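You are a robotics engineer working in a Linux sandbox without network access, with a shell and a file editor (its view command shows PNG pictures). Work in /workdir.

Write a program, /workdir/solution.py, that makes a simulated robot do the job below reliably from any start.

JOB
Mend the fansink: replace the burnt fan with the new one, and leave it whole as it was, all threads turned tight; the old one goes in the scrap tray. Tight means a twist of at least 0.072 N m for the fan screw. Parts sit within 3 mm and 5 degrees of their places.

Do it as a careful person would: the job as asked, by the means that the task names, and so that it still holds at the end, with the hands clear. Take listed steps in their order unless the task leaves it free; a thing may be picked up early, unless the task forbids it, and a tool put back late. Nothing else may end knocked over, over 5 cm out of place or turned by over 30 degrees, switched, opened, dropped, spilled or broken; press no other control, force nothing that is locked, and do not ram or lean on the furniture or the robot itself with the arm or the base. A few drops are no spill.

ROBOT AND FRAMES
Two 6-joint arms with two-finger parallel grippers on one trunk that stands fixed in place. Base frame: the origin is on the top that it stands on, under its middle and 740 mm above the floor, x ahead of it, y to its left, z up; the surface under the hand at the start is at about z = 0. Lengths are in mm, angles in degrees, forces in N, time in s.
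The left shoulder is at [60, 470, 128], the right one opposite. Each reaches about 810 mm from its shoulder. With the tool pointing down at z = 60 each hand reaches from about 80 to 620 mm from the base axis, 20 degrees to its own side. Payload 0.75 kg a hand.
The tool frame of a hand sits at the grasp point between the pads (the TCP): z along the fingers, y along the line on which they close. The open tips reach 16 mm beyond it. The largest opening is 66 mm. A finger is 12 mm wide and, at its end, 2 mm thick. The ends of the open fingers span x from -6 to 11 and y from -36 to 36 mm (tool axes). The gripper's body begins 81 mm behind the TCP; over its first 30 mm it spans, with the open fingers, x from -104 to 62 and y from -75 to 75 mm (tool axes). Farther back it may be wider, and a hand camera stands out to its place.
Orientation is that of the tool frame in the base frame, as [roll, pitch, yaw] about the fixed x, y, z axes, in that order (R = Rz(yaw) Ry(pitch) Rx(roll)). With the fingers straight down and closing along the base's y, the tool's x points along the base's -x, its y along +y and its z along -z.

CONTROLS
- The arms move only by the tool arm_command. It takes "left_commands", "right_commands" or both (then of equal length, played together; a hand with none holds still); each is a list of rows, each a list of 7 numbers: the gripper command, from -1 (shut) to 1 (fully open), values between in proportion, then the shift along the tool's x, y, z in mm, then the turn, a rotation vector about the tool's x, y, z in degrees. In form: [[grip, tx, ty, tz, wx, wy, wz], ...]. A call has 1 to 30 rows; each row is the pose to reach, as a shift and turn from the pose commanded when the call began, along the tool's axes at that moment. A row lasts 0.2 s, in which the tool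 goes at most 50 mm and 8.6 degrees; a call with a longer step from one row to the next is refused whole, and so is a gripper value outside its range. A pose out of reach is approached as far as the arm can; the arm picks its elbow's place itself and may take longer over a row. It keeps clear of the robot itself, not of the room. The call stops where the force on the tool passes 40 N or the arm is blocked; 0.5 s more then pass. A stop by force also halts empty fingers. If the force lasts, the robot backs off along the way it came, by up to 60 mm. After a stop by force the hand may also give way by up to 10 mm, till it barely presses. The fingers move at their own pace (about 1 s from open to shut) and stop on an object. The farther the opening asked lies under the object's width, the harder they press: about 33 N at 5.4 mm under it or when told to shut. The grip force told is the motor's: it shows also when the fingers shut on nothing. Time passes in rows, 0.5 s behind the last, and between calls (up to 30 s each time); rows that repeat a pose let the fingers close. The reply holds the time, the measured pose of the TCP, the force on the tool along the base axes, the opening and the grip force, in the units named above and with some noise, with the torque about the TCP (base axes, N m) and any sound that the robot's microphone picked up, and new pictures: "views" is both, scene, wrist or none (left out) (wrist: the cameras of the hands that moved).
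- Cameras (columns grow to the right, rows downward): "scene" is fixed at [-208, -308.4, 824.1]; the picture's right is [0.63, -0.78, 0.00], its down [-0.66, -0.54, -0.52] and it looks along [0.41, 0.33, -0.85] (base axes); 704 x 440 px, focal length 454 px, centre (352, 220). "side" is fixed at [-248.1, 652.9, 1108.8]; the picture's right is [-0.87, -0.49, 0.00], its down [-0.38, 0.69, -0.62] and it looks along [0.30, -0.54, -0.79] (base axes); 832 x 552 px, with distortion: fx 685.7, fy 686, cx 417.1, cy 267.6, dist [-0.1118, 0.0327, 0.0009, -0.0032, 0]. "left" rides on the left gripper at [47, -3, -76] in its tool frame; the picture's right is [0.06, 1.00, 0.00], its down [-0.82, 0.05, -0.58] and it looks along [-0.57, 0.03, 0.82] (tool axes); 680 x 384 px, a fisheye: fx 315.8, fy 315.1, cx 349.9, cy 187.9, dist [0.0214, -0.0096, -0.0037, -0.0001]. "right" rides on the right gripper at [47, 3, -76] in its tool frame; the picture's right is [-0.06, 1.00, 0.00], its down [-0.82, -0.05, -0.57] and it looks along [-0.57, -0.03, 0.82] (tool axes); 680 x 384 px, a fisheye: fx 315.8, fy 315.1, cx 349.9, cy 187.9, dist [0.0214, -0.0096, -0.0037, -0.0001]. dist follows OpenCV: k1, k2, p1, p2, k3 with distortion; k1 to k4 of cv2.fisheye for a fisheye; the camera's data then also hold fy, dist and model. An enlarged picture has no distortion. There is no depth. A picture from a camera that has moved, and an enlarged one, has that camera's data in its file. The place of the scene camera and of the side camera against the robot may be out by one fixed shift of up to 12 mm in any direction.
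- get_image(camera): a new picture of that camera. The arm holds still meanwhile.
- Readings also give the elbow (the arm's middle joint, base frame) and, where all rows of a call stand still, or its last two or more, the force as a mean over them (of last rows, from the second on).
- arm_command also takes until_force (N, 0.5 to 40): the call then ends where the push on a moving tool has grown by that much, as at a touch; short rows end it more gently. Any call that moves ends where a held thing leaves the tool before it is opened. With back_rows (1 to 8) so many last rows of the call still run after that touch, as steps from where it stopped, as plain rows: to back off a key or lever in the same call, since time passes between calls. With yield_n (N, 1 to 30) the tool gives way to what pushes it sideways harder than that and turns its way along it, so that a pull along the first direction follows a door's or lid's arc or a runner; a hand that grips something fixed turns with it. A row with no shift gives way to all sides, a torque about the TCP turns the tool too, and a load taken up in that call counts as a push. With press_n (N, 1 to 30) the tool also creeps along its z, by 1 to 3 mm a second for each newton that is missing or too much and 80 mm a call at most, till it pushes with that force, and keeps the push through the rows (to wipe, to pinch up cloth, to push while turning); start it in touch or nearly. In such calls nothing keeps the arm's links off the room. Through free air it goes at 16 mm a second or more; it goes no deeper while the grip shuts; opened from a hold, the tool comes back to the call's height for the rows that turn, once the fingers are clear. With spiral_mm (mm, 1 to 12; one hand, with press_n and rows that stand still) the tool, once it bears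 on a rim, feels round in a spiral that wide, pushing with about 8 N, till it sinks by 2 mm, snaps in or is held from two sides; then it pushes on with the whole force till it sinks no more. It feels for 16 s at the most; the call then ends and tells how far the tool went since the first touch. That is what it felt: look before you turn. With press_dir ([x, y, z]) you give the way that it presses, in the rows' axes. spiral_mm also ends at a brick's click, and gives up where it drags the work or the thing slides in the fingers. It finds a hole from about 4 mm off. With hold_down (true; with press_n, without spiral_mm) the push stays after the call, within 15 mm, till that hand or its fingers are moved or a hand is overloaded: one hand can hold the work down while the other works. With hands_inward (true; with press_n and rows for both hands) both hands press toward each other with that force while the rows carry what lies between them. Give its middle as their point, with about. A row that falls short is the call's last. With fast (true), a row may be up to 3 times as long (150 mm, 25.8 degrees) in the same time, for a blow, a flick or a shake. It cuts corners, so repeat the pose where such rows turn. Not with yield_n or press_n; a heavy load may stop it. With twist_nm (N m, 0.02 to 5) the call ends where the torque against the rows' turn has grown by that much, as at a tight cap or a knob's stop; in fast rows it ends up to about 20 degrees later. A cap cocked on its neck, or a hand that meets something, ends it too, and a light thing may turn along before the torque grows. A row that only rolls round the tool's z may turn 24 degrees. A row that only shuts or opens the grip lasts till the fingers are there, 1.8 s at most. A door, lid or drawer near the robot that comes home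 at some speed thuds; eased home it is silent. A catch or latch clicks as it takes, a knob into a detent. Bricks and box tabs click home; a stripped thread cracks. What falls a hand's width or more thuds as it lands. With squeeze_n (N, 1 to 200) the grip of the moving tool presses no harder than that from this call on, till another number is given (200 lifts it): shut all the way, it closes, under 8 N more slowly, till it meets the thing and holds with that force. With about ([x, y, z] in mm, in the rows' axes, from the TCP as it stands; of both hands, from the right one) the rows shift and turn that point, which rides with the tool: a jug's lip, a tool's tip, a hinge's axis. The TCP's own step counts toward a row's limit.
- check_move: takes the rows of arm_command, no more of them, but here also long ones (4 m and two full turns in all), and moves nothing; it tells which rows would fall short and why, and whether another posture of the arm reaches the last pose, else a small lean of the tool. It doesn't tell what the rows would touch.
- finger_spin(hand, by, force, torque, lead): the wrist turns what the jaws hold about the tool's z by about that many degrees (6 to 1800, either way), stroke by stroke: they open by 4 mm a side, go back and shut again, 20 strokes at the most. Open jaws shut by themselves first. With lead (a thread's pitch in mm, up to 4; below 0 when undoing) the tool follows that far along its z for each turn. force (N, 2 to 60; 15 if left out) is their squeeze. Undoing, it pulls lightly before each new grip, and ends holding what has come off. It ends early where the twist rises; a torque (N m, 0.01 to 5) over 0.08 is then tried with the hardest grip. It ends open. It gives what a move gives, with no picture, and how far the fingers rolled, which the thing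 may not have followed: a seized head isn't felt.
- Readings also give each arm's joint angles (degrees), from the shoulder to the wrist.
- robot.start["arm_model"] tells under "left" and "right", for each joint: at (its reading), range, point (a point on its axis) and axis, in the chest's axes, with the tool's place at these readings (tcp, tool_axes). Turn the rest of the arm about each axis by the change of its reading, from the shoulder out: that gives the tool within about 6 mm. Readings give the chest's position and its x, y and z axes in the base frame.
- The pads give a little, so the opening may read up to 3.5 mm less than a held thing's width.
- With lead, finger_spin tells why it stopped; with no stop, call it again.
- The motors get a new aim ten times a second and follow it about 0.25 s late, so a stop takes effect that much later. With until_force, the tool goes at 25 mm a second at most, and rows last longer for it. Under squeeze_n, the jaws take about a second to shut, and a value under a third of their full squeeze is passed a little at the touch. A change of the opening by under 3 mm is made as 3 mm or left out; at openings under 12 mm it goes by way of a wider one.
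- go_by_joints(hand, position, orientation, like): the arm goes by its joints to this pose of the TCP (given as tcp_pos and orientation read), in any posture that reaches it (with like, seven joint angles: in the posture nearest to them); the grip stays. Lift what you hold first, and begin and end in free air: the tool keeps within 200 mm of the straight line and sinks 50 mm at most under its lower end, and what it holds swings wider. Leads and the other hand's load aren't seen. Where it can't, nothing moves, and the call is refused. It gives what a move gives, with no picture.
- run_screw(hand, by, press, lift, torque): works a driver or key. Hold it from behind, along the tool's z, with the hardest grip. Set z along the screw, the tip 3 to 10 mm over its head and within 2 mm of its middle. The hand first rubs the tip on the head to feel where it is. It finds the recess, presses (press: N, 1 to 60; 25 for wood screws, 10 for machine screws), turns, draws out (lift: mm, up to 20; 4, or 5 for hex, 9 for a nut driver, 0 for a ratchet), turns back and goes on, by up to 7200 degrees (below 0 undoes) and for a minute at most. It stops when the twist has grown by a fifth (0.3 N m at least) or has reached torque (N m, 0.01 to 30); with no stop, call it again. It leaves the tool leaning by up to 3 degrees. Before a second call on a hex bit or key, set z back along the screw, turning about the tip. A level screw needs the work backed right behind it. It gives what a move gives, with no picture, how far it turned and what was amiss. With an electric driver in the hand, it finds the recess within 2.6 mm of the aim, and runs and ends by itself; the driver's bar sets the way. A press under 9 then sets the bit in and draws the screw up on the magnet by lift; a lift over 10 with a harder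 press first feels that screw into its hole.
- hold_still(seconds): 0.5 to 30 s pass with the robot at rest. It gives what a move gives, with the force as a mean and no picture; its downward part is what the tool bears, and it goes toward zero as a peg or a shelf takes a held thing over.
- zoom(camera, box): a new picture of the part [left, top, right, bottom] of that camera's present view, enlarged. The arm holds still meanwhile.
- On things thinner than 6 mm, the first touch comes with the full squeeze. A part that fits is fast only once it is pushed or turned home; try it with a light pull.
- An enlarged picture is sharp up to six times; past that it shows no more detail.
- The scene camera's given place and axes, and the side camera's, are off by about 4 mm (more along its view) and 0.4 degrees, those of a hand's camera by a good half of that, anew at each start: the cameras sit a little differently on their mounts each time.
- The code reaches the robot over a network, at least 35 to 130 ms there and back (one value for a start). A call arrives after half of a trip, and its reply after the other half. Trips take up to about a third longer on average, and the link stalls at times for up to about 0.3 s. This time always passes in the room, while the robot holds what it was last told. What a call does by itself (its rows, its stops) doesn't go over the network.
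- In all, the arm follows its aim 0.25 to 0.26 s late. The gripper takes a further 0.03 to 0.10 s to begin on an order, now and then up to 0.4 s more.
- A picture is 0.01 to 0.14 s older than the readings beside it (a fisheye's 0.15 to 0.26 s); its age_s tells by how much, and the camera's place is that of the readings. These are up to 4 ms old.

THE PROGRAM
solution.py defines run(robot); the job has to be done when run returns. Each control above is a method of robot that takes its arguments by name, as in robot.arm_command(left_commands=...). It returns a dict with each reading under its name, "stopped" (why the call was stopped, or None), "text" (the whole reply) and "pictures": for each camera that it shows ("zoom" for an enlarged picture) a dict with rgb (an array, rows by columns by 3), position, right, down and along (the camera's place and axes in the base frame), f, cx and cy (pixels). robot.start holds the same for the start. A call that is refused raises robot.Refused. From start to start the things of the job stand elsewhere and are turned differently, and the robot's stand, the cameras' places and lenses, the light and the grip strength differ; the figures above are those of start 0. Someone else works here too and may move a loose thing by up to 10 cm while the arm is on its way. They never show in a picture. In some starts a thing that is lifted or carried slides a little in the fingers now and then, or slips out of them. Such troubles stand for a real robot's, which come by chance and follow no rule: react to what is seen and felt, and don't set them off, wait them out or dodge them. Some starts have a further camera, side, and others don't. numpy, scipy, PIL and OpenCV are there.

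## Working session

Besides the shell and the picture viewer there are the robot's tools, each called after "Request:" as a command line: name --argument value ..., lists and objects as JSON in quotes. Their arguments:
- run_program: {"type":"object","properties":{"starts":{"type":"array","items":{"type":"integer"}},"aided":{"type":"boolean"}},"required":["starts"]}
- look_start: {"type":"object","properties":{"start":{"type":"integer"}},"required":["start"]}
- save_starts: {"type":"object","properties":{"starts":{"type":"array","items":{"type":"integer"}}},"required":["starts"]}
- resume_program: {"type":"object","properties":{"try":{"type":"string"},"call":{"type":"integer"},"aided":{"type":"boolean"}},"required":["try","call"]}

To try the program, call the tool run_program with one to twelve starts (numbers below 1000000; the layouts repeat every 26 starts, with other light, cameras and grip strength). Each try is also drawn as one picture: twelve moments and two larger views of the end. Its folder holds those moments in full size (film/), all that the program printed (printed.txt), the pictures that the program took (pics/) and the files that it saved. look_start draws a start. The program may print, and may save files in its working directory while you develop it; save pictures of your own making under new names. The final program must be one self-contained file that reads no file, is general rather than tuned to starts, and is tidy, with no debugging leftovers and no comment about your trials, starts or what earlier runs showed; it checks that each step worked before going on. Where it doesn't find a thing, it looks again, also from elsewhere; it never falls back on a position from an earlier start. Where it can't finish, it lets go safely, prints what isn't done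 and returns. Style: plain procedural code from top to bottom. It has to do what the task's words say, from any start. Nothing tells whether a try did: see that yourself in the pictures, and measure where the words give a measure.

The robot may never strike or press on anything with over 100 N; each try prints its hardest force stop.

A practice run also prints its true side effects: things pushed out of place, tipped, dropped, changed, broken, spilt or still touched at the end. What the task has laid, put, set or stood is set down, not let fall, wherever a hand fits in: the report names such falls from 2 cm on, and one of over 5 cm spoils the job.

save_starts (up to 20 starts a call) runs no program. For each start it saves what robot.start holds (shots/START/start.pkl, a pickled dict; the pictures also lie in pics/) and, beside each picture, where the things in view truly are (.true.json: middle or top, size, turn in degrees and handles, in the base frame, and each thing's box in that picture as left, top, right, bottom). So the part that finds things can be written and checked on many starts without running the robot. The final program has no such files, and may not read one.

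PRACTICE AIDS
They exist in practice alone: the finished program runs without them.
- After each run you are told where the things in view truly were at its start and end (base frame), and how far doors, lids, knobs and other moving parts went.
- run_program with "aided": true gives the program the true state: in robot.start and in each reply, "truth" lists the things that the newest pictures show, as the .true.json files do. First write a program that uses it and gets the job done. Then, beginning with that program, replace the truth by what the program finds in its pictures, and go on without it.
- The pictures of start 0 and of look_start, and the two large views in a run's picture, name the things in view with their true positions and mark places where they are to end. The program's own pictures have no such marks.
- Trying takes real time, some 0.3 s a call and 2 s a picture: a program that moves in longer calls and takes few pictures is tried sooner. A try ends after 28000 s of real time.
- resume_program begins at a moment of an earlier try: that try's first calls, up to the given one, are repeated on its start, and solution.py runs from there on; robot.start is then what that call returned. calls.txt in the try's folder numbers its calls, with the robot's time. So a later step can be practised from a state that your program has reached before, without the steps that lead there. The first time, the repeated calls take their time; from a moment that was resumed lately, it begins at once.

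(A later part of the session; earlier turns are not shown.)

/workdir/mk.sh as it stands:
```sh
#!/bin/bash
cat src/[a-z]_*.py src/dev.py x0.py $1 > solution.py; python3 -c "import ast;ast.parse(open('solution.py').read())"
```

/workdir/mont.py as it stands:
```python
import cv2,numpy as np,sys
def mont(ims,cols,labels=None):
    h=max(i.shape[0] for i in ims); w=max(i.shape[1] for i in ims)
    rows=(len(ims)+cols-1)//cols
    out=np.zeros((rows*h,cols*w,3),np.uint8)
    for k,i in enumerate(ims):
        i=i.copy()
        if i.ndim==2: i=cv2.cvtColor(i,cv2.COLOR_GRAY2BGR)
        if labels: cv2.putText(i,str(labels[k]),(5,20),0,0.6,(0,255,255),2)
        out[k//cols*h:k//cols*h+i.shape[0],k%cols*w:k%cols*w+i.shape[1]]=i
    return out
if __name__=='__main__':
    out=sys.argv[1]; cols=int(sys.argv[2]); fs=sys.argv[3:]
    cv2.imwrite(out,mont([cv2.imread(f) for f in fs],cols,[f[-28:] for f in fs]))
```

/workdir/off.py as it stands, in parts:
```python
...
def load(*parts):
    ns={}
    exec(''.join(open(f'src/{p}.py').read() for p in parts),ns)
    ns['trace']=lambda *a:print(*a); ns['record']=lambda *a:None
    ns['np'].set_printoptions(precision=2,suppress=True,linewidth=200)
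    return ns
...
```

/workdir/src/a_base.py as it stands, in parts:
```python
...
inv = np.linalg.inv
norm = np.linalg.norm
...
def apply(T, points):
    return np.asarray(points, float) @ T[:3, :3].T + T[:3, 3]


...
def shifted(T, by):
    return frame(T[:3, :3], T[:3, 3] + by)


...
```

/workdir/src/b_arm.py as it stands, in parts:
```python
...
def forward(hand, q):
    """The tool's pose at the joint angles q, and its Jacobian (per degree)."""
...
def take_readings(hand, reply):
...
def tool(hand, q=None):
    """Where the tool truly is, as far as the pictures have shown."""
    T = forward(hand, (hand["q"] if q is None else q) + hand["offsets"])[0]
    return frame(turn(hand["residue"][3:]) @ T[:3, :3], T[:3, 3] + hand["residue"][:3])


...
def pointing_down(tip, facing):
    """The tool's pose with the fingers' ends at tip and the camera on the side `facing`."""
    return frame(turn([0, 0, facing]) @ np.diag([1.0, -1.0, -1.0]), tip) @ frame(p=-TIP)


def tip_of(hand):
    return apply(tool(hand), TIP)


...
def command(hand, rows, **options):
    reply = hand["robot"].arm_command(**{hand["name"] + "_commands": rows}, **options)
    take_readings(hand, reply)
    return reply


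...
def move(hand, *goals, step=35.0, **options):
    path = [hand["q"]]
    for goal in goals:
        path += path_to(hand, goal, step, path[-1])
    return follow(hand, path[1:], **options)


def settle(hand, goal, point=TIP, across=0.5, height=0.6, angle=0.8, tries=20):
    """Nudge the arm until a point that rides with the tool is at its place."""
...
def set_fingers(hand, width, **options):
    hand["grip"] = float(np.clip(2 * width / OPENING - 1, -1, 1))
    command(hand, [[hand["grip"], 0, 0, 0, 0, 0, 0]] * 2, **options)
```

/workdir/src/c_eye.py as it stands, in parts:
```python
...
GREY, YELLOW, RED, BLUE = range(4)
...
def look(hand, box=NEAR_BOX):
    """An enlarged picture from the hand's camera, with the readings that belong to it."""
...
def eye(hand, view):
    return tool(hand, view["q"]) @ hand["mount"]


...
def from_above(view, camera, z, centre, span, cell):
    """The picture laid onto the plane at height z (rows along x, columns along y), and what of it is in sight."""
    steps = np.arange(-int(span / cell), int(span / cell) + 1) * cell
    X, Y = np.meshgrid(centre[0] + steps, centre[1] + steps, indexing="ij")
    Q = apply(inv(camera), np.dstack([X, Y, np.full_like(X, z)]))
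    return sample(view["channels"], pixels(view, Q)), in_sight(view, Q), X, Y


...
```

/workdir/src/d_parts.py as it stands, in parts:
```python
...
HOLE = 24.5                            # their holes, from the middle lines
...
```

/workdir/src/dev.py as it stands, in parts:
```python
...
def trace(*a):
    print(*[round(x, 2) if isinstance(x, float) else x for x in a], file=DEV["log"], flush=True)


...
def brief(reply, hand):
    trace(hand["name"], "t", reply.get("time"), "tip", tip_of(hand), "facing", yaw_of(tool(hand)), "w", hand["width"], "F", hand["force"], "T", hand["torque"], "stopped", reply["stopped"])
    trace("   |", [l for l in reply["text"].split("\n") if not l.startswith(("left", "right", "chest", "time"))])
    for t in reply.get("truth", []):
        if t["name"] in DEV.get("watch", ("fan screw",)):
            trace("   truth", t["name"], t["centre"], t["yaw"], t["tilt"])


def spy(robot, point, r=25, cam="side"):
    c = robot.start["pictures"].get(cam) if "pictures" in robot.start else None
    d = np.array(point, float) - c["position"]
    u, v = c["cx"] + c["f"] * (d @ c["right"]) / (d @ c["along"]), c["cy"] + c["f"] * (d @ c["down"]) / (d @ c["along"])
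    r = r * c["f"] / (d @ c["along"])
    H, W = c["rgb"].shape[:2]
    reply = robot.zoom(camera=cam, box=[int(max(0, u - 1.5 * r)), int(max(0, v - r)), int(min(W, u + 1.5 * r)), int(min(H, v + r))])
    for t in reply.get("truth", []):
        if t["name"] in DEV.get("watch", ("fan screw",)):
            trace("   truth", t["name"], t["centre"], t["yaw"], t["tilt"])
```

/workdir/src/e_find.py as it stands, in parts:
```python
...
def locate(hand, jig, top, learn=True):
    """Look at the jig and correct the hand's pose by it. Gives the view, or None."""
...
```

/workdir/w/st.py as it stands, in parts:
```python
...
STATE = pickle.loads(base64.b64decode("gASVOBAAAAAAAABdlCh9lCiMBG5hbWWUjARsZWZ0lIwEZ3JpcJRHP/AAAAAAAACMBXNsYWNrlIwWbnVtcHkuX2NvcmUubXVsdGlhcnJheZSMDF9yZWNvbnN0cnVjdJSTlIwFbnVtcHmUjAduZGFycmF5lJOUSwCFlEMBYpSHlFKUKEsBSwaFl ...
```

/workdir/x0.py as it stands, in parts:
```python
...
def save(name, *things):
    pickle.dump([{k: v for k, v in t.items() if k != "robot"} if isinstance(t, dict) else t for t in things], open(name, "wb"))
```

Request:
resume_program --try "011_start8" --call 25 --aided true

```text
start 8: the program ran to its end; ended at 114 s after 79 calls; force stops 0; side effects: fc screw1 is still touched; picture: runs/012_start8/film.png
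truly, at the start (base frame, mm): server heat sink middle [110.0, 0.0, 39.0], turned -90.0 degrees; new fan middle [91.0, -159.0, 13.0], turned -95.0 degrees; finger guard middle [110.0, 0.0, 66.0], turned -90.0 degrees; fan screw middle [134.0, -25.0, 54.0], turned -90.0 degrees; burnt fan middle [110.0, 0.0, 51.0], turned -90.0 degrees; scrap tray top [48.0, 204.0, 4.0], turned -112.0 degrees; cold plate leaflet middle [342.0, -212.0, 133.0], turned 91.0 degrees; fansink leaflet middle [347.0, 253.0, 133.0], turned -75.0 degrees; copper base plate middle [580.0, -160.0, 9.0], turned 90.0 degrees; manifold block middle [580.0, -305.0, 8.0], turned 90.0 degrees; scrap tray middle [48.0, 204.0, 18.0], turned -112.0 degrees; short cross screwdriver middle [-10.0, -233.0, 69.0], turned -90.0 degrees; hex driver middle [602.0, 340.0, 69.0], turned 90.0 degrees; fibre gasket middle [685.0, -160.0, 18.0], turned 90.0 degrees; hose fitting middle [615.0, 176.0, 23.0], turned 90.0 degrees; hose fitting middle [615.0, 224.0, 23.0], turned 90.0 degrees
truly, at the end (base frame, mm): server heat sink middle [110.0, 0.0, 39.0], turned -90.0 degrees; new fan middle [91.0, -159.0, 13.0], turned -95.0 degrees; finger guard middle [110.0, 0.0, 66.0], turned -90.0 degrees; fan screw middle [86.0, 25.0, 54.0], turned -90.0 degrees; fan screw middle [135.0, -24.0, 54.0], turned -70.0 degrees; burnt fan middle [110.0, 0.0, 51.0], turned -90.0 degrees; scrap tray top [48.0, 204.0, 4.0], turned -112.0 degrees; scrap tray middle [48.0, 204.0, 18.0], turned -112.0 degrees; short cross screwdriver middle [-10.0, -233.0, 69.0], turned -90.0 degrees; cold plate leaflet middle [341.0, -212.0, 133.0], turned 91.0 degrees; fansink leaflet middle [347.0, 253.0, 133.0], turned -75.0 degrees
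```

```bash
cd /workdir; cat runs/012*/log.txt | cut -c1-200
```

```text
2 dq 1.83 q 80.57 w 17.5 0.0 F [0.66 2.85 1.31] T [-0.34, 0.2, -0.01] ([134.0, -25.0, 54.0], -90.0, 0) None []
2 dq 2.01 q 82.58 w 17.5 0.1 F [-0.61 -3.17 -0.89] T [0.18, 0.06, -0.03] ([134.0, -25.0, 54.0], -90.0, 0) None []
-2 dq -1.73 q 80.84 w 17.5 0.0 F [0.37 2.12 1.21] T [-0.27, 0.16, -0.03] ([134.0, -25.0, 54.0], -90.0, 0) None []
-2 dq -1.96 q 78.88 w 17.5 0.0 F [-1.22 -5.09 -1.5 ] T [-0.23, 0.16, -0.05] ([134.0, -25.0, 54.0], -90.0, 0) None []
-2 dq -1.83 q 77.05 w 17.5 0.1 F [-0.22 -3.72 -1.29] T [0.03, 0.09, -0.05] ([134.0, -25.0, 54.0], -90.0, 0) None []
-2 dq -2.25 q 74.80 w 17.5 0.1 F [-0.74 -2.13  0.4 ] T [-0.23, 0.15, -0.05] ([134.0, -25.0, 54.0], -90.0, 0) None []
2 dq 1.81 q 76.61 w 17.5 0.0 F [-1.28 -6.3  -1.47] T [0.32, 0.04, 0.01] ([134.0, -25.0, 54.0], -90.0, 0) None []
2 dq 1.90 q 78.51 w 17.5 0.1 F [-1.4  -8.27 -1.81] T [0.32, 0.01, 0.0] ([134.0, -25.0, 54.0], -90.0, 0) None []
0 dq -0.00 q 78.58 w 7.8 22.2 F [-0.01 -0.53  1.41] T [-0.1, 0.16, -0.05] ([135.0, -24.0, 54.0], -90.0, 0) None []
-1 dq -0.10 q 78.48 w 7.8 21.7 F [-0.03 -1.73  1.59] T [-0.08, 0.16, -0.09] ([135.0, -24.0, 54.0], -90.0, 0) None []
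-1 dq -1.22 q 77.26 w 7.8 22.3 F [-0.63 -1.91  0.88] T [-0.06, 0.11, -0.08] ([135.0, -24.0, 54.0], -89.0, 0) None []
-1 dq -1.12 q 76.14 w 7.8 21.9 F [-0.22 -2.4   0.96] T [0.0, 0.1, -0.07] ([135.0, -24.0, 54.0], -88.0, 0) None []
-1 dq -1.10 q 75.04 w 7.8 22.1 F [0.51 4.01 2.89] T [-0.3, 0.24, -0.06] ([135.0, -24.0, 54.0], -87.0, 0) None []
-1 dq -0.72 q 74.32 w 7.8 21.5 F [0.85 4.21 2.88] T [-0.29, 0.17, -0.08] ([135.0, -24.0, 54.0], -87.0, 0) None []
-1 dq -1.12 q 73.19 w 7.6 22.5 F [-0.25 -2.53  0.63] T [-0.15, 0.15, -0.1] ([135.0, -24.0, 54.0], -86.0, 0) None []
-1 dq -1.13 q 72.06 w 7.6 21.8 F [0.61 3.64 2.43] T [-0.32, 0.17, -0.03] ([135.0, -24.0, 54.0], -85.0, 0) None []
-1 dq -1.13 q 70.94 w 7.6 22.0 F [1.11 3.43 2.63] T [-0.3, 0.19, -0.07] ([135.0, -24.0, 54.0], -84.0, 0) None []
-4 dq -3.69 q 67.25 w 7.6 21.4 F [0.29 0.62 0.94] T [-0.08, 0.09, -0.05] ([135.0, -24.0, 54.0], -80.0, 0) None []
-4 dq -3.90 q 63.34 w 7.6 22.2 F [0.48 1.21 0.92] T [-0.15, 0.1, -0.02] ([135.0, -24.0, 54.0], -76.0, 0) None []
-4 dq -4.35 q 58.99 w 7.6 22.1 F [-0.93 -5.73 -0.07] T [0.3, -0.01, -0.05] ([135.0, -24.0, 54.0], -72.0, 0) None []
-4 dq -3.73 q 55.26 w 7.6 22.4 F [-0.95 -5.5  -0.31] T [0.27, 0.02, -0.1] ([135.0, -24.0, 54.0], -68.0, 0) None []
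-4 dq -3.87 q 51.39 w 7.6 22.0 F [-0.01  0.67  0.41] T [-0.08, 0.11, -0.05] ([135.0, -24.0, 54.0], -64.0, 0) None []
-4 dq -4.20 q 47.19 w 7.6 22.3 F [0.15 0.03 0.43] T [0.01, 0.07, -0.03] ([135.0, -24.0, 54.0], -60.0, 0) None []
4 dq 2.98 q 50.17 w 7.6 21.7 F [-0.16 -0.75  0.22] T [-0.05, -0.12, 0.12] ([135.0, -24.0, 54.0], -63.0, 0) None []
4 dq 4.15 q 54.31 w 7.6 22.2 F [ 0.25 -1.36  0.28] T [0.08, 0.14, 0.0] ([135.0, -24.0, 54.0], -67.0, 0) None []
4 dq 4.07 q 58.39 w 7.6 21.5 F [-0.2  -1.79  0.03] T [0.19, 0.11, -0.04] ([135.0, -24.0, 54.0], -71.0, 0) None []
4 dq 4.15 q 62.54 w 7.8 22.2 F [ 0.08 -1.49  0.03] T [0.06, 0.06, 0.01] ([135.0, -24.0, 54.0], -74.0, 0) None []
2 dq 1.73 q 64.27 w 7.8 22.7 F [-1.94 -8.36 -0.12] T [0.31, 0.02, 0.02] ([135.0, -24.0, 54.0], -75.0, 0) None []
2 dq 1.98 q 66.25 w 8.1 22.2 F [-1.87 -8.94 -0.1 ] T [0.35, 0.05, -0.02] ([135.0, -24.0, 54.0], -76.0, 0) None []
2 dq 1.76 q 68.01 w 8.1 22.6 F [-1.61 -7.64  0.05] T [-0.24, 0.17, 0.04] ([135.0, -24.0, 54.0], -77.0, 0) None []
2 dq 2.42 q 70.43 w 8.1 22.1 F [0.84 2.41 2.41] T [-0.36, 0.21, 0.04] ([135.0, -24.0, 54.0], -78.0, 0) None []
2 dq 1.93 q 72.36 w 8.1 22.1 F [-0.34 -4.07 -0.12] T [0.3, 0.07, -0.01] ([135.0, -24.0, 54.0], -80.0, 0) None []
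2 dq 1.92 q 74.28 w 7.8 22.3 F [-0.42 -3.56  0.39] T [0.31, 0.05, -0.01] ([135.0, -24.0, 54.0], -81.0, 0) None []
2 dq 1.92 q 76.20 w 7.8 21.9 F [-0.57 -3.83  0.23] T [-0.21, 0.13, 0.04] ([135.0, -24.0, 54.0], -82.0, 0) None []
2 dq 1.68 q 77.88 w 7.8 21.8 F [-1.54 -8.77  0.01] T [0.26, -0.16, 0.05] ([134.0, -24.0, 54.0], -83.0, 0) None []
2 dq 2.42 q 80.30 w 7.8 22.3 F [-1.43 -8.    0.11] T [0.34, 0.04, 0.02] ([134.0, -24.0, 54.0], -84.0, 0) None []
2 dq 1.90 q 82.20 w 7.8 22.4 F [0.66 1.05 3.41] T [-0.12, 0.18, 0.04] ([134.0, -24.0, 54.0], -85.0, 0) None []
2 dq 2.07 q 84.27 w 7.6 21.7 F [1.73 7.01 4.97] T [-0.34, 0.2, 0.05] ([134.0, -24.0, 54.0], -85.0, 0) None []
2 dq 2.01 q 86.29 w 7.6 21.9 F [0.56 2.59 2.94] T [-0.38, 0.19, 0.06] ([134.0, -24.0, 54.0], -85.0, 0) None []
2 dq 1.89 q 88.18 w 7.6 21.9 F [-0.05 -3.09  0.45] T [0.27, 0.06, -0.02] ([134.0, -24.0, 54.0], -86.0, 0) None []
2 dq 1.90 q 90.08 w 7.6 21.7 F [1.12 3.51 4.02] T [-0.39, -0.05, 0.12] ([134.0, -24.0, 54.0], -86.0, 0) None []
2 dq 2.56 q 92.64 w 7.6 21.7 F [-0.44 -3.15  0.08] T [0.27, 0.06, -0.03] ([134.0, -24.0, 54.0], -86.0, 0) None []
2 dq 1.51 q 94.16 w 7.6 21.4 F [2.   7.49 6.2 ] T [-0.39, -0.04, 0.13] ([134.0, -24.0, 54.0], -86.0, 0) None []
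2 dq 2.25 q 96.41 w 7.6 22.1 F [ 0.1  -1.87  1.28] T [-0.22, 0.17, 0.03] ([134.0, -24.0, 54.0], -86.0, 0) None []
2 dq 1.61 q 98.02 w 7.6 21.8 F [ 0.19 -2.32  0.59] T [0.12, -0.17, 0.08] ([134.0, -24.0, 54.0], -86.0, 0) None []
2 dq 2.35 q 100.38 w 7.6 21.9 F [1.9  6.82 4.91] T [-0.31, 0.18, 0.03] ([134.0, -24.0, 54.0], -86.0, 0) None []
2 dq 2.16 q 102.53 w 7.6 21.7 F [1.85 6.45 5.01] T [-0.4, 0.15, 0.06] ([134.0, -24.0, 54.0], -86.0, 0) None []
2 dq 1.62 q 104.15 w 7.6 21.8 F [-0.77 -6.99  0.14] T [0.28, -0.14, 0.06] ([134.0, -24.0, 54.0], -87.0, 0) None []
2 dq 2.17 q 106.32 w 7.6 21.9 F [ 0.71 -0.07  3.05] T [-0.28, 0.18, 0.03] ([134.0, -24.0, 54.0], -87.0, 0) None []
2 dq 1.47 q 107.79 w 7.6 22.3 F [0.68 2.14 4.32] T [-0.43, -0.06, 0.08] ([134.0, -24.0, 54.0], -87.0, 0) None []
2 dq 2.09 q 109.88 w 7.6 22.6 F [-0.79 -7.16  0.11] T [0.27, -0.18, 0.07] ([134.0, -24.0, 54.0], -88.0, 0) None []
6 dq 6.08 q 115.95 w 7.6 21.9 F [-0.66 -4.04  0.56] T [-0.1, 0.12, 0.09] ([134.0, -24.0, 54.0], -91.0, 0) None []
6 dq 6.06 q 122.01 w 7.4 21.4 F [-0.62 -4.41  0.14] T [0.06, 0.1, 0.02] ([134.0, -24.0, 54.0], -93.0, 0) None []
6 dq 6.07 q 128.08 w 7.6 22.0 F [ 0.04 -0.58  1.17] T [-0.38, 0.24, 0.06] ([134.0, -24.0, 54.0], -94.0, 0) None []
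6 dq 6.46 q 134.54 w 7.6 22.4 F [-0.69 -5.3   0.1 ] T [0.1, 0.11, -0.02] ([134.0, -24.0, 54.0], -94.0, 0) None []
6 dq 5.92 q 140.46 w 7.4 22.0 F [-0.57 -4.45  0.01] T [0.07, 0.12, 0.01] ([134.0, -24.0, 54.0], -94.0, 0) None []
6 dq 6.09 q 146.55 w 7.6 21.6 F [-0.25 -1.74  1.03] T [-0.29, 0.17, 0.01] ([134.0, -24.0, 54.0], -94.0, 0) None []
6 dq 5.62 q 152.17 w 7.6 22.2 F [-0.82 -4.86 -0.09] T [0.15, 0.09, -0.01] ([134.0, -24.0, 54.0], -94.0, 0) None []
6 dq 5.85 q 158.02 w 7.6 22.2 F [-0.54 -3.99  0.49] T [0.16, 0.1, 0.03] ([134.0, -24.0, 54.0], -95.0, 0) None []
6 dq 6.05 q 164.07 w 7.6 22.4 F [-0.58 -2.35  0.95] T [-0.25, 0.16, 0.08] ([134.0, -24.0, 54.0], -95.0, 0) None []
6 dq 6.10 q 170.18 w 7.6 21.7 F [-0.58 -3.39 -0.04] T [0.03, 0.1, 0.0] ([134.0, -24.0, 54.0], -95.0, 0) None []
look 1 right tip [121.39 -28.7   70.92] facing 88.49 w 7.6
locate 0.75 [ 0.46 -0.97 -0.23  0.35  0.03 -0.07] tip in jig [ 24.44 -24.62  70.69]
-3 dq -2.23 q 168.13 w 7.6 21.9 F [-0.8  -3.04  0.21] T [-0.09, 0.11, -0.05] ([135.0, -24.0, 54.0], -95.0, 0) None []
-3 dq -3.03 q 165.11 w 7.6 22.2 F [-0.93 -3.9   0.1 ] T [-0.01, 0.02, -0.03] ([135.0, -24.0, 54.0], -95.0, 0) None []
-3 dq -2.86 q 162.24 w 7.6 21.8 F [-1.1  -3.83  0.17] T [0.02, 0.05, -0.08] ([135.0, -24.0, 54.0], -94.0, 0) None []
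-3 dq -3.38 q 158.87 w 7.6 21.9 F [-0.67 -2.64  0.04] T [-0.13, 0.07, -0.07] ([135.0, -24.0, 54.0], -94.0, 0) None []
-3 dq -2.91 q 155.96 w 7.6 21.0 F [-0.82 -4.   -0.24] T [0.08, 0.05, -0.03] ([135.0, -24.0, 54.0], -94.0, 0) None []
-3 dq -2.74 q 153.22 w 7.6 22.0 F [0.01 1.71 1.44] T [-0.14, 0.08, -0.02] ([135.0, -24.0, 54.0], -94.0, 0) None []
-3 dq -2.88 q 150.34 w 7.6 22.1 F [-0.77 -3.88  0.38] T [0.16, 0.08, -0.03] ([135.0, -24.0, 54.0], -94.0, 0) None []
-3 dq -3.23 q 147.11 w 7.6 22.3 F [-0.83 -4.78  0.52] T [0.22, 0.02, -0.08] ([135.0, -24.0, 54.0], -93.0, 0) None []
-3 dq -3.02 q 144.09 w 7.6 21.9 F [-0.05  1.55  0.16] T [-0.16, 0.05, -0.04] ([135.0, -24.0, 54.0], -90.0, 0) None []
-3 dq -2.69 q 141.40 w 7.6 22.1 F [0.  0.9 0. ] T [-0.04, 0.1, -0.08] ([135.0, -24.0, 54.0], -88.0, 0) None []
-3 dq -3.36 q 138.04 w 7.6 21.8 F [-0.42 -0.06 -0.33] T [0.06, 0.08, -0.05] ([135.0, -24.0, 54.0], -84.0, 0) None []
-3 dq -2.81 q 135.23 w 7.6 22.2 F [-0.1   0.7  -0.05] T [0.03, 0.08, -0.06] ([135.0, -24.0, 54.0], -82.0, 0) None []
-3 dq -3.25 q 131.98 w 7.6 21.9 F [-0.18  1.15  1.64] T [-0.11, 0.06, -0.03] ([135.0, -24.0, 54.0], -78.0, 0) None []
-3 dq -2.82 q 129.17 w 7.6 22.0 F [-1.09 -4.19 -0.02] T [0.19, 0.02, -0.05] ([135.0, -24.0, 54.0], -76.0, 0) None []
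-3 dq -3.12 q 126.05 w 7.6 21.6 F [-1.44 -4.07  0.17] T [0.17, -0.03, -0.07] ([135.0, -24.0, 54.0], -72.0, 0) None []
-3 dq -2.78 q 123.26 w 7.6 22.3 F [-1.2  -4.51  0.16] T [0.17, 0.01, -0.06] ([135.0, -24.0, 54.0], -70.0, 0) None []
```

```bash
cd /workdir; cat > x2.py <<'E'

def screw(r, at):
    s = [t for t in r.get("truth", []) if t["name"] == "fan screw" and norm(np.array(t["centre"][:2]) - at) < 15]
    return (s[0]["centre"], s[0]["yaw"], s[0]["tilt"]) if s else None

def run(robot):
    L, R, jig = STATE
    L["robot"] = R["robot"] = robot
    at = np.array([134.5, -24.5])
    def show(tag, r, q0):
        tz = R["torque"] @ forward(R, R["q"])[0][:3, 2]
        trace(tag, "dq %.2f" % (R["q"][5] - q0), "q %.1f" % R["q"][5], "w", R["width"], r["right_gripper_force"], "Tz %.3f" % tz, screw(r, at), r["stopped"], [l for l in r["text"].split("\n") if not l.startswith(("left", "right", "chest", "time"))])
    def roll(by, step, **kw):
        q0 = R["q"][5]; n = int(np.ceil(abs(by) / step))
        r = command(R, [[R["grip"], 0, 0, 0, 0, 0, by * (k + 1) / n] for k in range(n)], **kw)
        show((by, step, kw), r, q0)
    home = R["q"][5]
    for tw in (0.02, 0.04, 0.06):
        roll(30, 8, twist_nm=tw); roll(home - R["q"][5], 20)
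    for step in (4, 12):
      for tw in (0.05, 0.08, 0.11, 0.14, 0.18):
        roll(home - 30 - R["q"][5], 20)
        set_fingers(R, 0)
        roll(60, step, twist_nm=tw)
        set_fingers(R, 14)
    roll(home - 30 - R["q"][5], 20)
    set_fingers(R, 0)
    roll(96, 24); set_fingers(R, 14)
    roll(home - R["q"][5], 20)
    locate(R, jig, guard_on_top, False)
    for tq in (0.08, 0.12, 0.2):
        q0 = R["q"][5]
        r = robot.finger_spin(hand="right", by=90, lead=0.7, force=30, torque=tq); take_readings(R, r); show(("spin", tq), r, q0)
        roll(home - R["q"][5], 20)
E
./mk.sh "w/st.py x2.py"
```

```text
(no output)
```

Request:
resume_program --try "011_start8" --call 25 --aided true

```text
start 8: the program ran to its end; ended at 179 s after 58 calls; force stops 0; side effects: none; picture: runs/013_start8/film.png
truly, at the start (base frame, mm): server heat sink middle [110.0, 0.0, 39.0], turned -90.0 degrees; new fan middle [91.0, -159.0, 13.0], turned -95.0 degrees; finger guard middle [110.0, 0.0, 66.0], turned -90.0 degrees; fan screw middle [134.0, -25.0, 54.0], turned -90.0 degrees; burnt fan middle [110.0, 0.0, 51.0], turned -90.0 degrees; scrap tray top [48.0, 204.0, 4.0], turned -112.0 degrees; cold plate leaflet middle [342.0, -212.0, 133.0], turned 91.0 degrees; fansink leaflet middle [347.0, 253.0, 133.0], turned -75.0 degrees; copper base plate middle [580.0, -160.0, 9.0], turned 90.0 degrees; manifold block middle [580.0, -305.0, 8.0], turned 90.0 degrees; scrap tray middle [48.0, 204.0, 18.0], turned -112.0 degrees; short cross screwdriver middle [-10.0, -233.0, 69.0], turned -90.0 degrees; hex driver middle [602.0, 340.0, 69.0], turned 90.0 degrees; fibre gasket middle [685.0, -160.0, 18.0], turned 90.0 degrees; hose fitting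 middle [615.0, 176.0, 23.0], turned 90.0 degrees; hose fitting middle [615.0, 224.0, 23.0], turned 90.0 degrees
truly, at the end (base frame, mm): server heat sink middle [110.0, 0.0, 39.0], turned -90.0 degrees; new fan middle [91.0, -159.0, 13.0], turned -95.0 degrees; finger guard middle [110.0, 0.0, 66.0], turned -90.0 degrees; fan screw middle [86.0, 25.0, 54.0], turned -90.0 degrees; fan screw middle [135.0, -24.0, 54.0], turned -102.0 degrees; burnt fan middle [110.0, 0.0, 51.0], turned -90.0 degrees; scrap tray top [48.0, 204.0, 4.0], turned -112.0 degrees; scrap tray middle [48.0, 204.0, 18.0], turned -112.0 degrees; short cross screwdriver middle [-10.0, -233.0, 69.0], turned -90.0 degrees; cold plate leaflet middle [341.0, -212.0, 133.0], turned 91.0 degrees; fansink leaflet middle [347.0, 253.0, 133.0], turned -75.0 degrees
```

```bash
cd /workdir; cat runs/013*/log.txt | cut -c1-300
```

```text
(30, 8, {'twist_nm': 0.02}) dq 29.58 q 108.3 w 17.5 0.1 Tz 0.061 ([134.0, -25.0, 54.0], -90.0, 0) None []
(np.float64(-29.579520896201004), 20, {}) dq -28.90 q 79.4 w 17.5 0.0 Tz 0.009 ([134.0, -25.0, 54.0], -90.0, 0) None []
(30, 8, {'twist_nm': 0.04}) dq 29.45 q 108.9 w 17.5 0.0 Tz 0.046 ([134.0, -25.0, 54.0], -90.0, 0) None []
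(np.float64(-30.130473744299934), 20, {}) dq -29.49 q 79.4 w 17.5 0.0 Tz 0.002 ([134.0, -25.0, 54.0], -90.0, 0) None []
(30, 8, {'twist_nm': 0.06}) dq 29.28 q 108.7 w 17.5 0.0 Tz 0.029 ([134.0, -25.0, 54.0], -90.0, 0) None []
(np.float64(-29.920023060607733), 20, {}) dq -29.25 q 79.4 w 17.5 0.1 Tz 0.052 ([134.0, -25.0, 54.0], -90.0, 0) None []
(np.float64(-30.670306077025458), 20, {}) dq -30.98 q 48.4 w 17.5 0.1 Tz -0.005 ([134.0, -25.0, 54.0], -90.0, 0) None []
(60, 4, {'twist_nm': 0.05}) dq 59.72 q 108.2 w 7.6 21.6 Tz -0.026 ([135.0, -24.0, 54.0], -92.0, 0) None []
(np.float64(-59.60460343183922), 20, {}) dq -59.41 q 48.9 w 13.6 0.1 Tz 0.008 ([135.0, -24.0, 54.0], -92.0, 0) None []
(60, 4, {'twist_nm': 0.08}) dq 59.64 q 108.4 w 7.6 22.1 Tz -0.010 ([135.0, -24.0, 54.0], -94.0, 0) None []
(np.float64(-59.91736093489655), 20, {}) dq -59.38 q 49.3 w 13.6 0.1 Tz -0.021 ([135.0, -24.0, 54.0], -94.0, 0) None []
(60, 4, {'twist_nm': 0.11}) dq 59.28 q 108.3 w 7.6 21.8 Tz -0.056 ([135.0, -24.0, 54.0], -95.0, 0) None []
(np.float64(-59.84278676045464), 20, {}) dq -59.11 q 49.5 w 14.5 0.1 Tz -0.012 ([135.0, -24.0, 54.0], -95.0, 0) None []
(60, 4, {'twist_nm': 0.14}) dq 58.83 q 108.2 w 7.6 21.8 Tz -0.092 ([135.0, -24.0, 54.0], -96.0, 0) None []
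(np.float64(-59.77340479780628), 20, {}) dq -58.97 q 49.5 w 13.6 0.1 Tz -0.012 ([135.0, -24.0, 54.0], -96.0, 0) None []
(60, 4, {'twist_nm': 0.18}) dq 59.16 q 108.7 w 7.6 22.4 Tz -0.014 ([135.0, -24.0, 54.0], -98.0, 0) None []
(np.float64(-60.404290670135026), 20, {}) dq -59.99 q 49.2 w 13.6 0.0 Tz -0.019 ([135.0, -24.0, 54.0], -98.0, 0) None []
(60, 12, {'twist_nm': 0.05}) dq 59.02 q 108.1 w 7.6 22.1 Tz -0.103 ([135.0, -24.0, 54.0], -98.0, 0) None []
(np.float64(-60.39239851910207), 20, {}) dq -60.27 q 48.9 w 13.6 0.1 Tz -0.012 ([135.0, -24.0, 54.0], -98.0, 0) None []
(60, 12, {'twist_nm': 0.08}) dq 59.13 q 107.8 w 7.6 22.1 Tz -0.055 ([135.0, -24.0, 54.0], -98.0, 0) None []
(np.float64(-59.34433771671226), 20, {}) dq -58.66 q 49.4 w 13.6 0.1 Tz -0.012 ([135.0, -24.0, 54.0], -98.0, 0) None []
(60, 12, {'twist_nm': 0.11}) dq 58.84 q 108.2 w 7.6 21.6 Tz -0.075 ([135.0, -24.0, 54.0], -99.0, 0) None []
(np.float64(-60.14532607435976), 20, {}) dq -59.84 q 49.0 w 13.6 0.0 Tz 0.036 ([135.0, -24.0, 54.0], -99.0, 0) None []
(60, 12, {'twist_nm': 0.14}) dq 59.56 q 108.4 w 7.6 22.1 Tz -0.036 ([135.0, -24.0, 54.0], -99.0, 0) None []
(np.float64(-60.2772790853021), 20, {}) dq -59.80 q 49.2 w 13.6 0.0 Tz 0.042 ([135.0, -24.0, 54.0], -99.0, 0) None []
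(60, 12, {'twist_nm': 0.18}) dq 58.83 q 108.0 w 7.6 22.3 Tz -0.041 ([135.0, -24.0, 54.0], -99.0, 0) None []
(np.float64(-59.73496288332838), 20, {}) dq -59.08 q 49.4 w 13.6 0.0 Tz 0.000 ([135.0, -24.0, 54.0], -99.0, 0) None []
(96, 24, {}) dq 95.16 q 144.3 w 7.6 21.9 Tz -0.088 ([135.0, -24.0, 54.0], -99.0, 0) None []
(np.float64(-65.70504275706266), 20, {}) dq -64.89 q 79.6 w 14.5 0.0 Tz 0.030 ([135.0, -24.0, 54.0], -99.0, 0) None []
look 1 right tip [122.56 -28.47  70.76] facing 179.12 w 14.5
locate 0.83 [-0.72 -0.53  0.07  0.22 -0.34 -0.05] tip in jig [ 24.5  -23.99  70.83]
('spin', 0.08) dq 54.08 q 133.6 w 14.5 0.1 Tz 0.002 ([135.0, -24.0, 54.0], -100.0, 0) None ['fingers rolled: 90.0', 'strokes: 3']
(np.float64(-54.83167288042726), 20, {}) dq -54.61 q 79.0 w 14.5 0.0 Tz 0.021 ([135.0, -24.0, 54.0], -100.0, 0) None []
('spin', 0.12) dq 29.41 q 108.4 w 14.5 0.0 Tz 0.003 ([135.0, -24.0, 54.0], -101.0, 0) None ['fingers rolled: 90.0', 'strokes: 2']
(np.float64(-29.637480046351655), 20, {}) dq -29.59 q 78.8 w 14.5 0.0 Tz 0.028 ([135.0, -24.0, 54.0], -101.0, 0) None []
('spin', 0.2) dq 29.16 q 108.0 w 14.5 0.0 Tz 0.005 ([135.0, -24.0, 54.0], -102.0, 0) None ['fingers rolled: 90.0', 'strokes: 4']
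(np.float64(-29.212824440247772), 20, {}) dq -28.70 q 79.2 w 14.5 0.0 Tz -0.014 ([135.0, -24.0, 54.0], -102.0, 0) None []
```

```bash
cd /workdir; cat > x3.py <<'E'

def screw(r, at):
    s = [t for t in r.get("truth", []) if t["name"] == "fan screw" and norm(np.array(t["centre"][:2]) - at) < 15]
    return (s[0]["centre"], s[0]["yaw"], s[0]["tilt"]) if s else None

def red_top(R):
    v = look(R); cam = eye(R, v)
    flat, seen, X, Y = from_above(v, cam, 134, cam[:2, 3], 120, 0.5)
    m = ((flat[..., RED] > 70) & seen).astype(np.uint8)
    n, lab, st, c = cv2.connectedComponentsWithStats(m)
    P = np.c_[X[0, 0] + 0.5 * c[1:, 1], Y[0, 0] + 0.5 * c[1:, 0]]
    k = np.argmin(norm(P - tip_of(R)[:2], axis=1) + 1000 * (st[1:, 4] < 600))
    trace("red top", P[k], st[1 + k])
    return P[k]

def run(robot):
    L, R, jig = STATE
    L["robot"] = R["robot"] = robot
    move(R, shifted(tool(R), (0, 0, 110)))
    set_fingers(R, 66)
    d = apply(jig, (-120, -233, 0))
    move(R, pointing_down(d + [0, 0, 165], 180))
    p = red_top(R)
    move(R, pointing_down([*p, 142], 180)); p = red_top(R)
    g = pointing_down([p[0] + 1.0, p[1], 104], 180)
    move(R, g, step=10); settle(R, g); look(R)
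    set_fingers(R, 0); look(R)
    tip = apply(inv(tool(R)), [*p, 4]); trace("tip", tip, R["width"])
    move(R, shifted(tool(R), (0, 0, 100)), step=12)
    s = apply(jig, (HOLE, -HOLE, 0))
    g = pointing_down([0, 0, 0], 180); g = shifted(g, s + [0, 0, 95] - apply(g, tip))
    move(R, g); look(R)
    g = shifted(g, (0, 0, -14)); move(R, g, step=8); settle(R, g, tip); look(R)
    robot.zoom(camera="left", box=[0, 0, 340, 200])
    spy(robot, s + [0, 0, 80], cam="scene")
    save("state.pkl", L, R, jig, tip)
    r = robot.run_screw(hand="right", by=-60, press=10, lift=4); take_readings(R, r); brief(r, R); look(R)
E
cat > w/cams.py <<'E'
E
python3 - <<'E'
import pickle,base64
s=pickle.load(open('/workdir/shots/8/start.pkl','rb'))
open('/workdir/w/cams.py','w').write("\nCAMS = pickle.loads(base64.b64decode(%r))\n"%base64.b64encode(pickle.dumps({k:{**{a:b for a,b in p.items() if a!='rgb'},'shape':p['rgb'].shape[:2]} for k,p in s['pictures'].items()})).decode())
t=open('/workdir/src/dev.py').read()
t=t.replace('''c = robot.start["pictures"].get(cam) if "pictures" in robot.start else None''','''c = CAMS[cam] if "CAMS" in globals() else robot.start["pictures"][cam]''').replace('''H, W = c["rgb"].shape[:2]''','''H, W = c["shape"] if "shape" in c else c["rgb"].shape[:2]''')
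open('/workdir/src/dev.py','w').write(t)
E
./mk.sh "w/st.py w/cams.py x3.py"
```

```text
(no output)
```

Request:
resume_program --try "011_start8" --call 25 --aided true

```text
start 8: the program ran to its end; ended at 68 s after 26 calls; force stops 0; side effects: fc driver is still touched; picture: runs/014_start8/film.png
truly, at the start (base frame, mm): server heat sink middle [110.0, 0.0, 39.0], turned -90.0 degrees; new fan middle [91.0, -159.0, 13.0], turned -95.0 degrees; finger guard middle [110.0, 0.0, 66.0], turned -90.0 degrees; fan screw middle [134.0, -25.0, 54.0], turned -90.0 degrees; burnt fan middle [110.0, 0.0, 51.0], turned -90.0 degrees; scrap tray top [48.0, 204.0, 4.0], turned -112.0 degrees; cold plate leaflet middle [342.0, -212.0, 133.0], turned 91.0 degrees; fansink leaflet middle [347.0, 253.0, 133.0], turned -75.0 degrees; copper base plate middle [580.0, -160.0, 9.0], turned 90.0 degrees; manifold block middle [580.0, -305.0, 8.0], turned 90.0 degrees; scrap tray middle [48.0, 204.0, 18.0], turned -112.0 degrees; short cross screwdriver middle [-10.0, -233.0, 69.0], turned -90.0 degrees; hex driver middle [602.0, 340.0, 69.0], turned 90.0 degrees; fibre gasket middle [685.0, -160.0, 18.0], turned 90.0 degrees; hose fitting middle [615.0, 176.0, 23.0], turned 90.0 degrees; hose fitting middle [615.0, 224.0, 23.0], turned 90.0 degrees
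truly, at the end (base frame, mm): server heat sink middle [110.0, 0.0, 39.0], turned -90.0 degrees; new fan middle [91.0, -159.0, 13.0], turned -95.0 degrees; finger guard middle [110.0, 0.0, 66.0], turned -90.0 degrees; fan screw middle [86.0, 24.0, 54.0], turned -90.0 degrees; fan screw middle [134.0, -25.0, 54.0], turned -90.0 degrees; burnt fan middle [110.0, 0.0, 51.0], turned -90.0 degrees; scrap tray top [48.0, 204.0, 4.0], turned -112.0 degrees; short cross screwdriver middle [141.0, -19.0, 142.0], turned -80.0 degrees; cold plate leaflet middle [341.0, -212.0, 133.0], turned 91.0 degrees; scrap tray middle [48.0, 204.0, 18.0], turned -112.0 degrees; fansink leaflet middle [347.0, 253.0, 133.0], turned -75.0 degrees
```

```bash
cd /workdir; cat runs/014*/log.txt | grep -v settle | cut -c1-300; tail -5 runs/014*/calls.txt; cd runs/014*/pics; python3 ../../../mont.py ../../../w/a.png 3 $(ls *zoom.png | tail -9)
```

```text
look 1 right tip [ -34.53 -225.69  167.1 ] facing -179.93 w 66.0
red top [ -34.85 -231.03] [ 200  312   51   52 2036]
look 2 right tip [ -33.3  -230.64  140.69] facing 179.9 w 66.0
red top [ -36.03 -231.24] [ 207  308   49   51 1943]
look 3 right tip [ -34.95 -230.37  104.48] facing 179.87 w 66.0
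look 4 right tip [ -35.1  -230.81  104.46] facing 179.92 w 29.4
tip [  0.92  -0.47 116.46] 29.4
look 5 right tip [124.32 -26.85 191.89] facing 179.94 w 29.4
look 6 right tip [122.88 -28.83 182.1 ] facing 179.83 w 29.4
   truth fan screw [86.0, 24.0, 54.0] -90.0 0
   truth fan screw [134.0, -25.0, 54.0] -90.0 0
right t 67.8 tip [114.36 -45.79 167.44] facing 175.81 w 29.4 F [-0.4 -2.4 -7.3] T [ 0.28 -0.07  0.15] stopped the bit has slid off the head
   | ['turned: 0.0', 'stopped: the bit has slid off the head']
   truth fan screw [86.0, 24.0, 54.0] -90.0 0
   truth fan screw [134.0, -25.0, 54.0] -90.0 0
look 7 right tip [114.44 -44.88 167.7 ] facing 175.89 w 29.4
47 45.9 s zoom
48 46.0 s zoom
49 46.0 s zoom
50 67.8 s run_screw
51 68.1 s zoom
```

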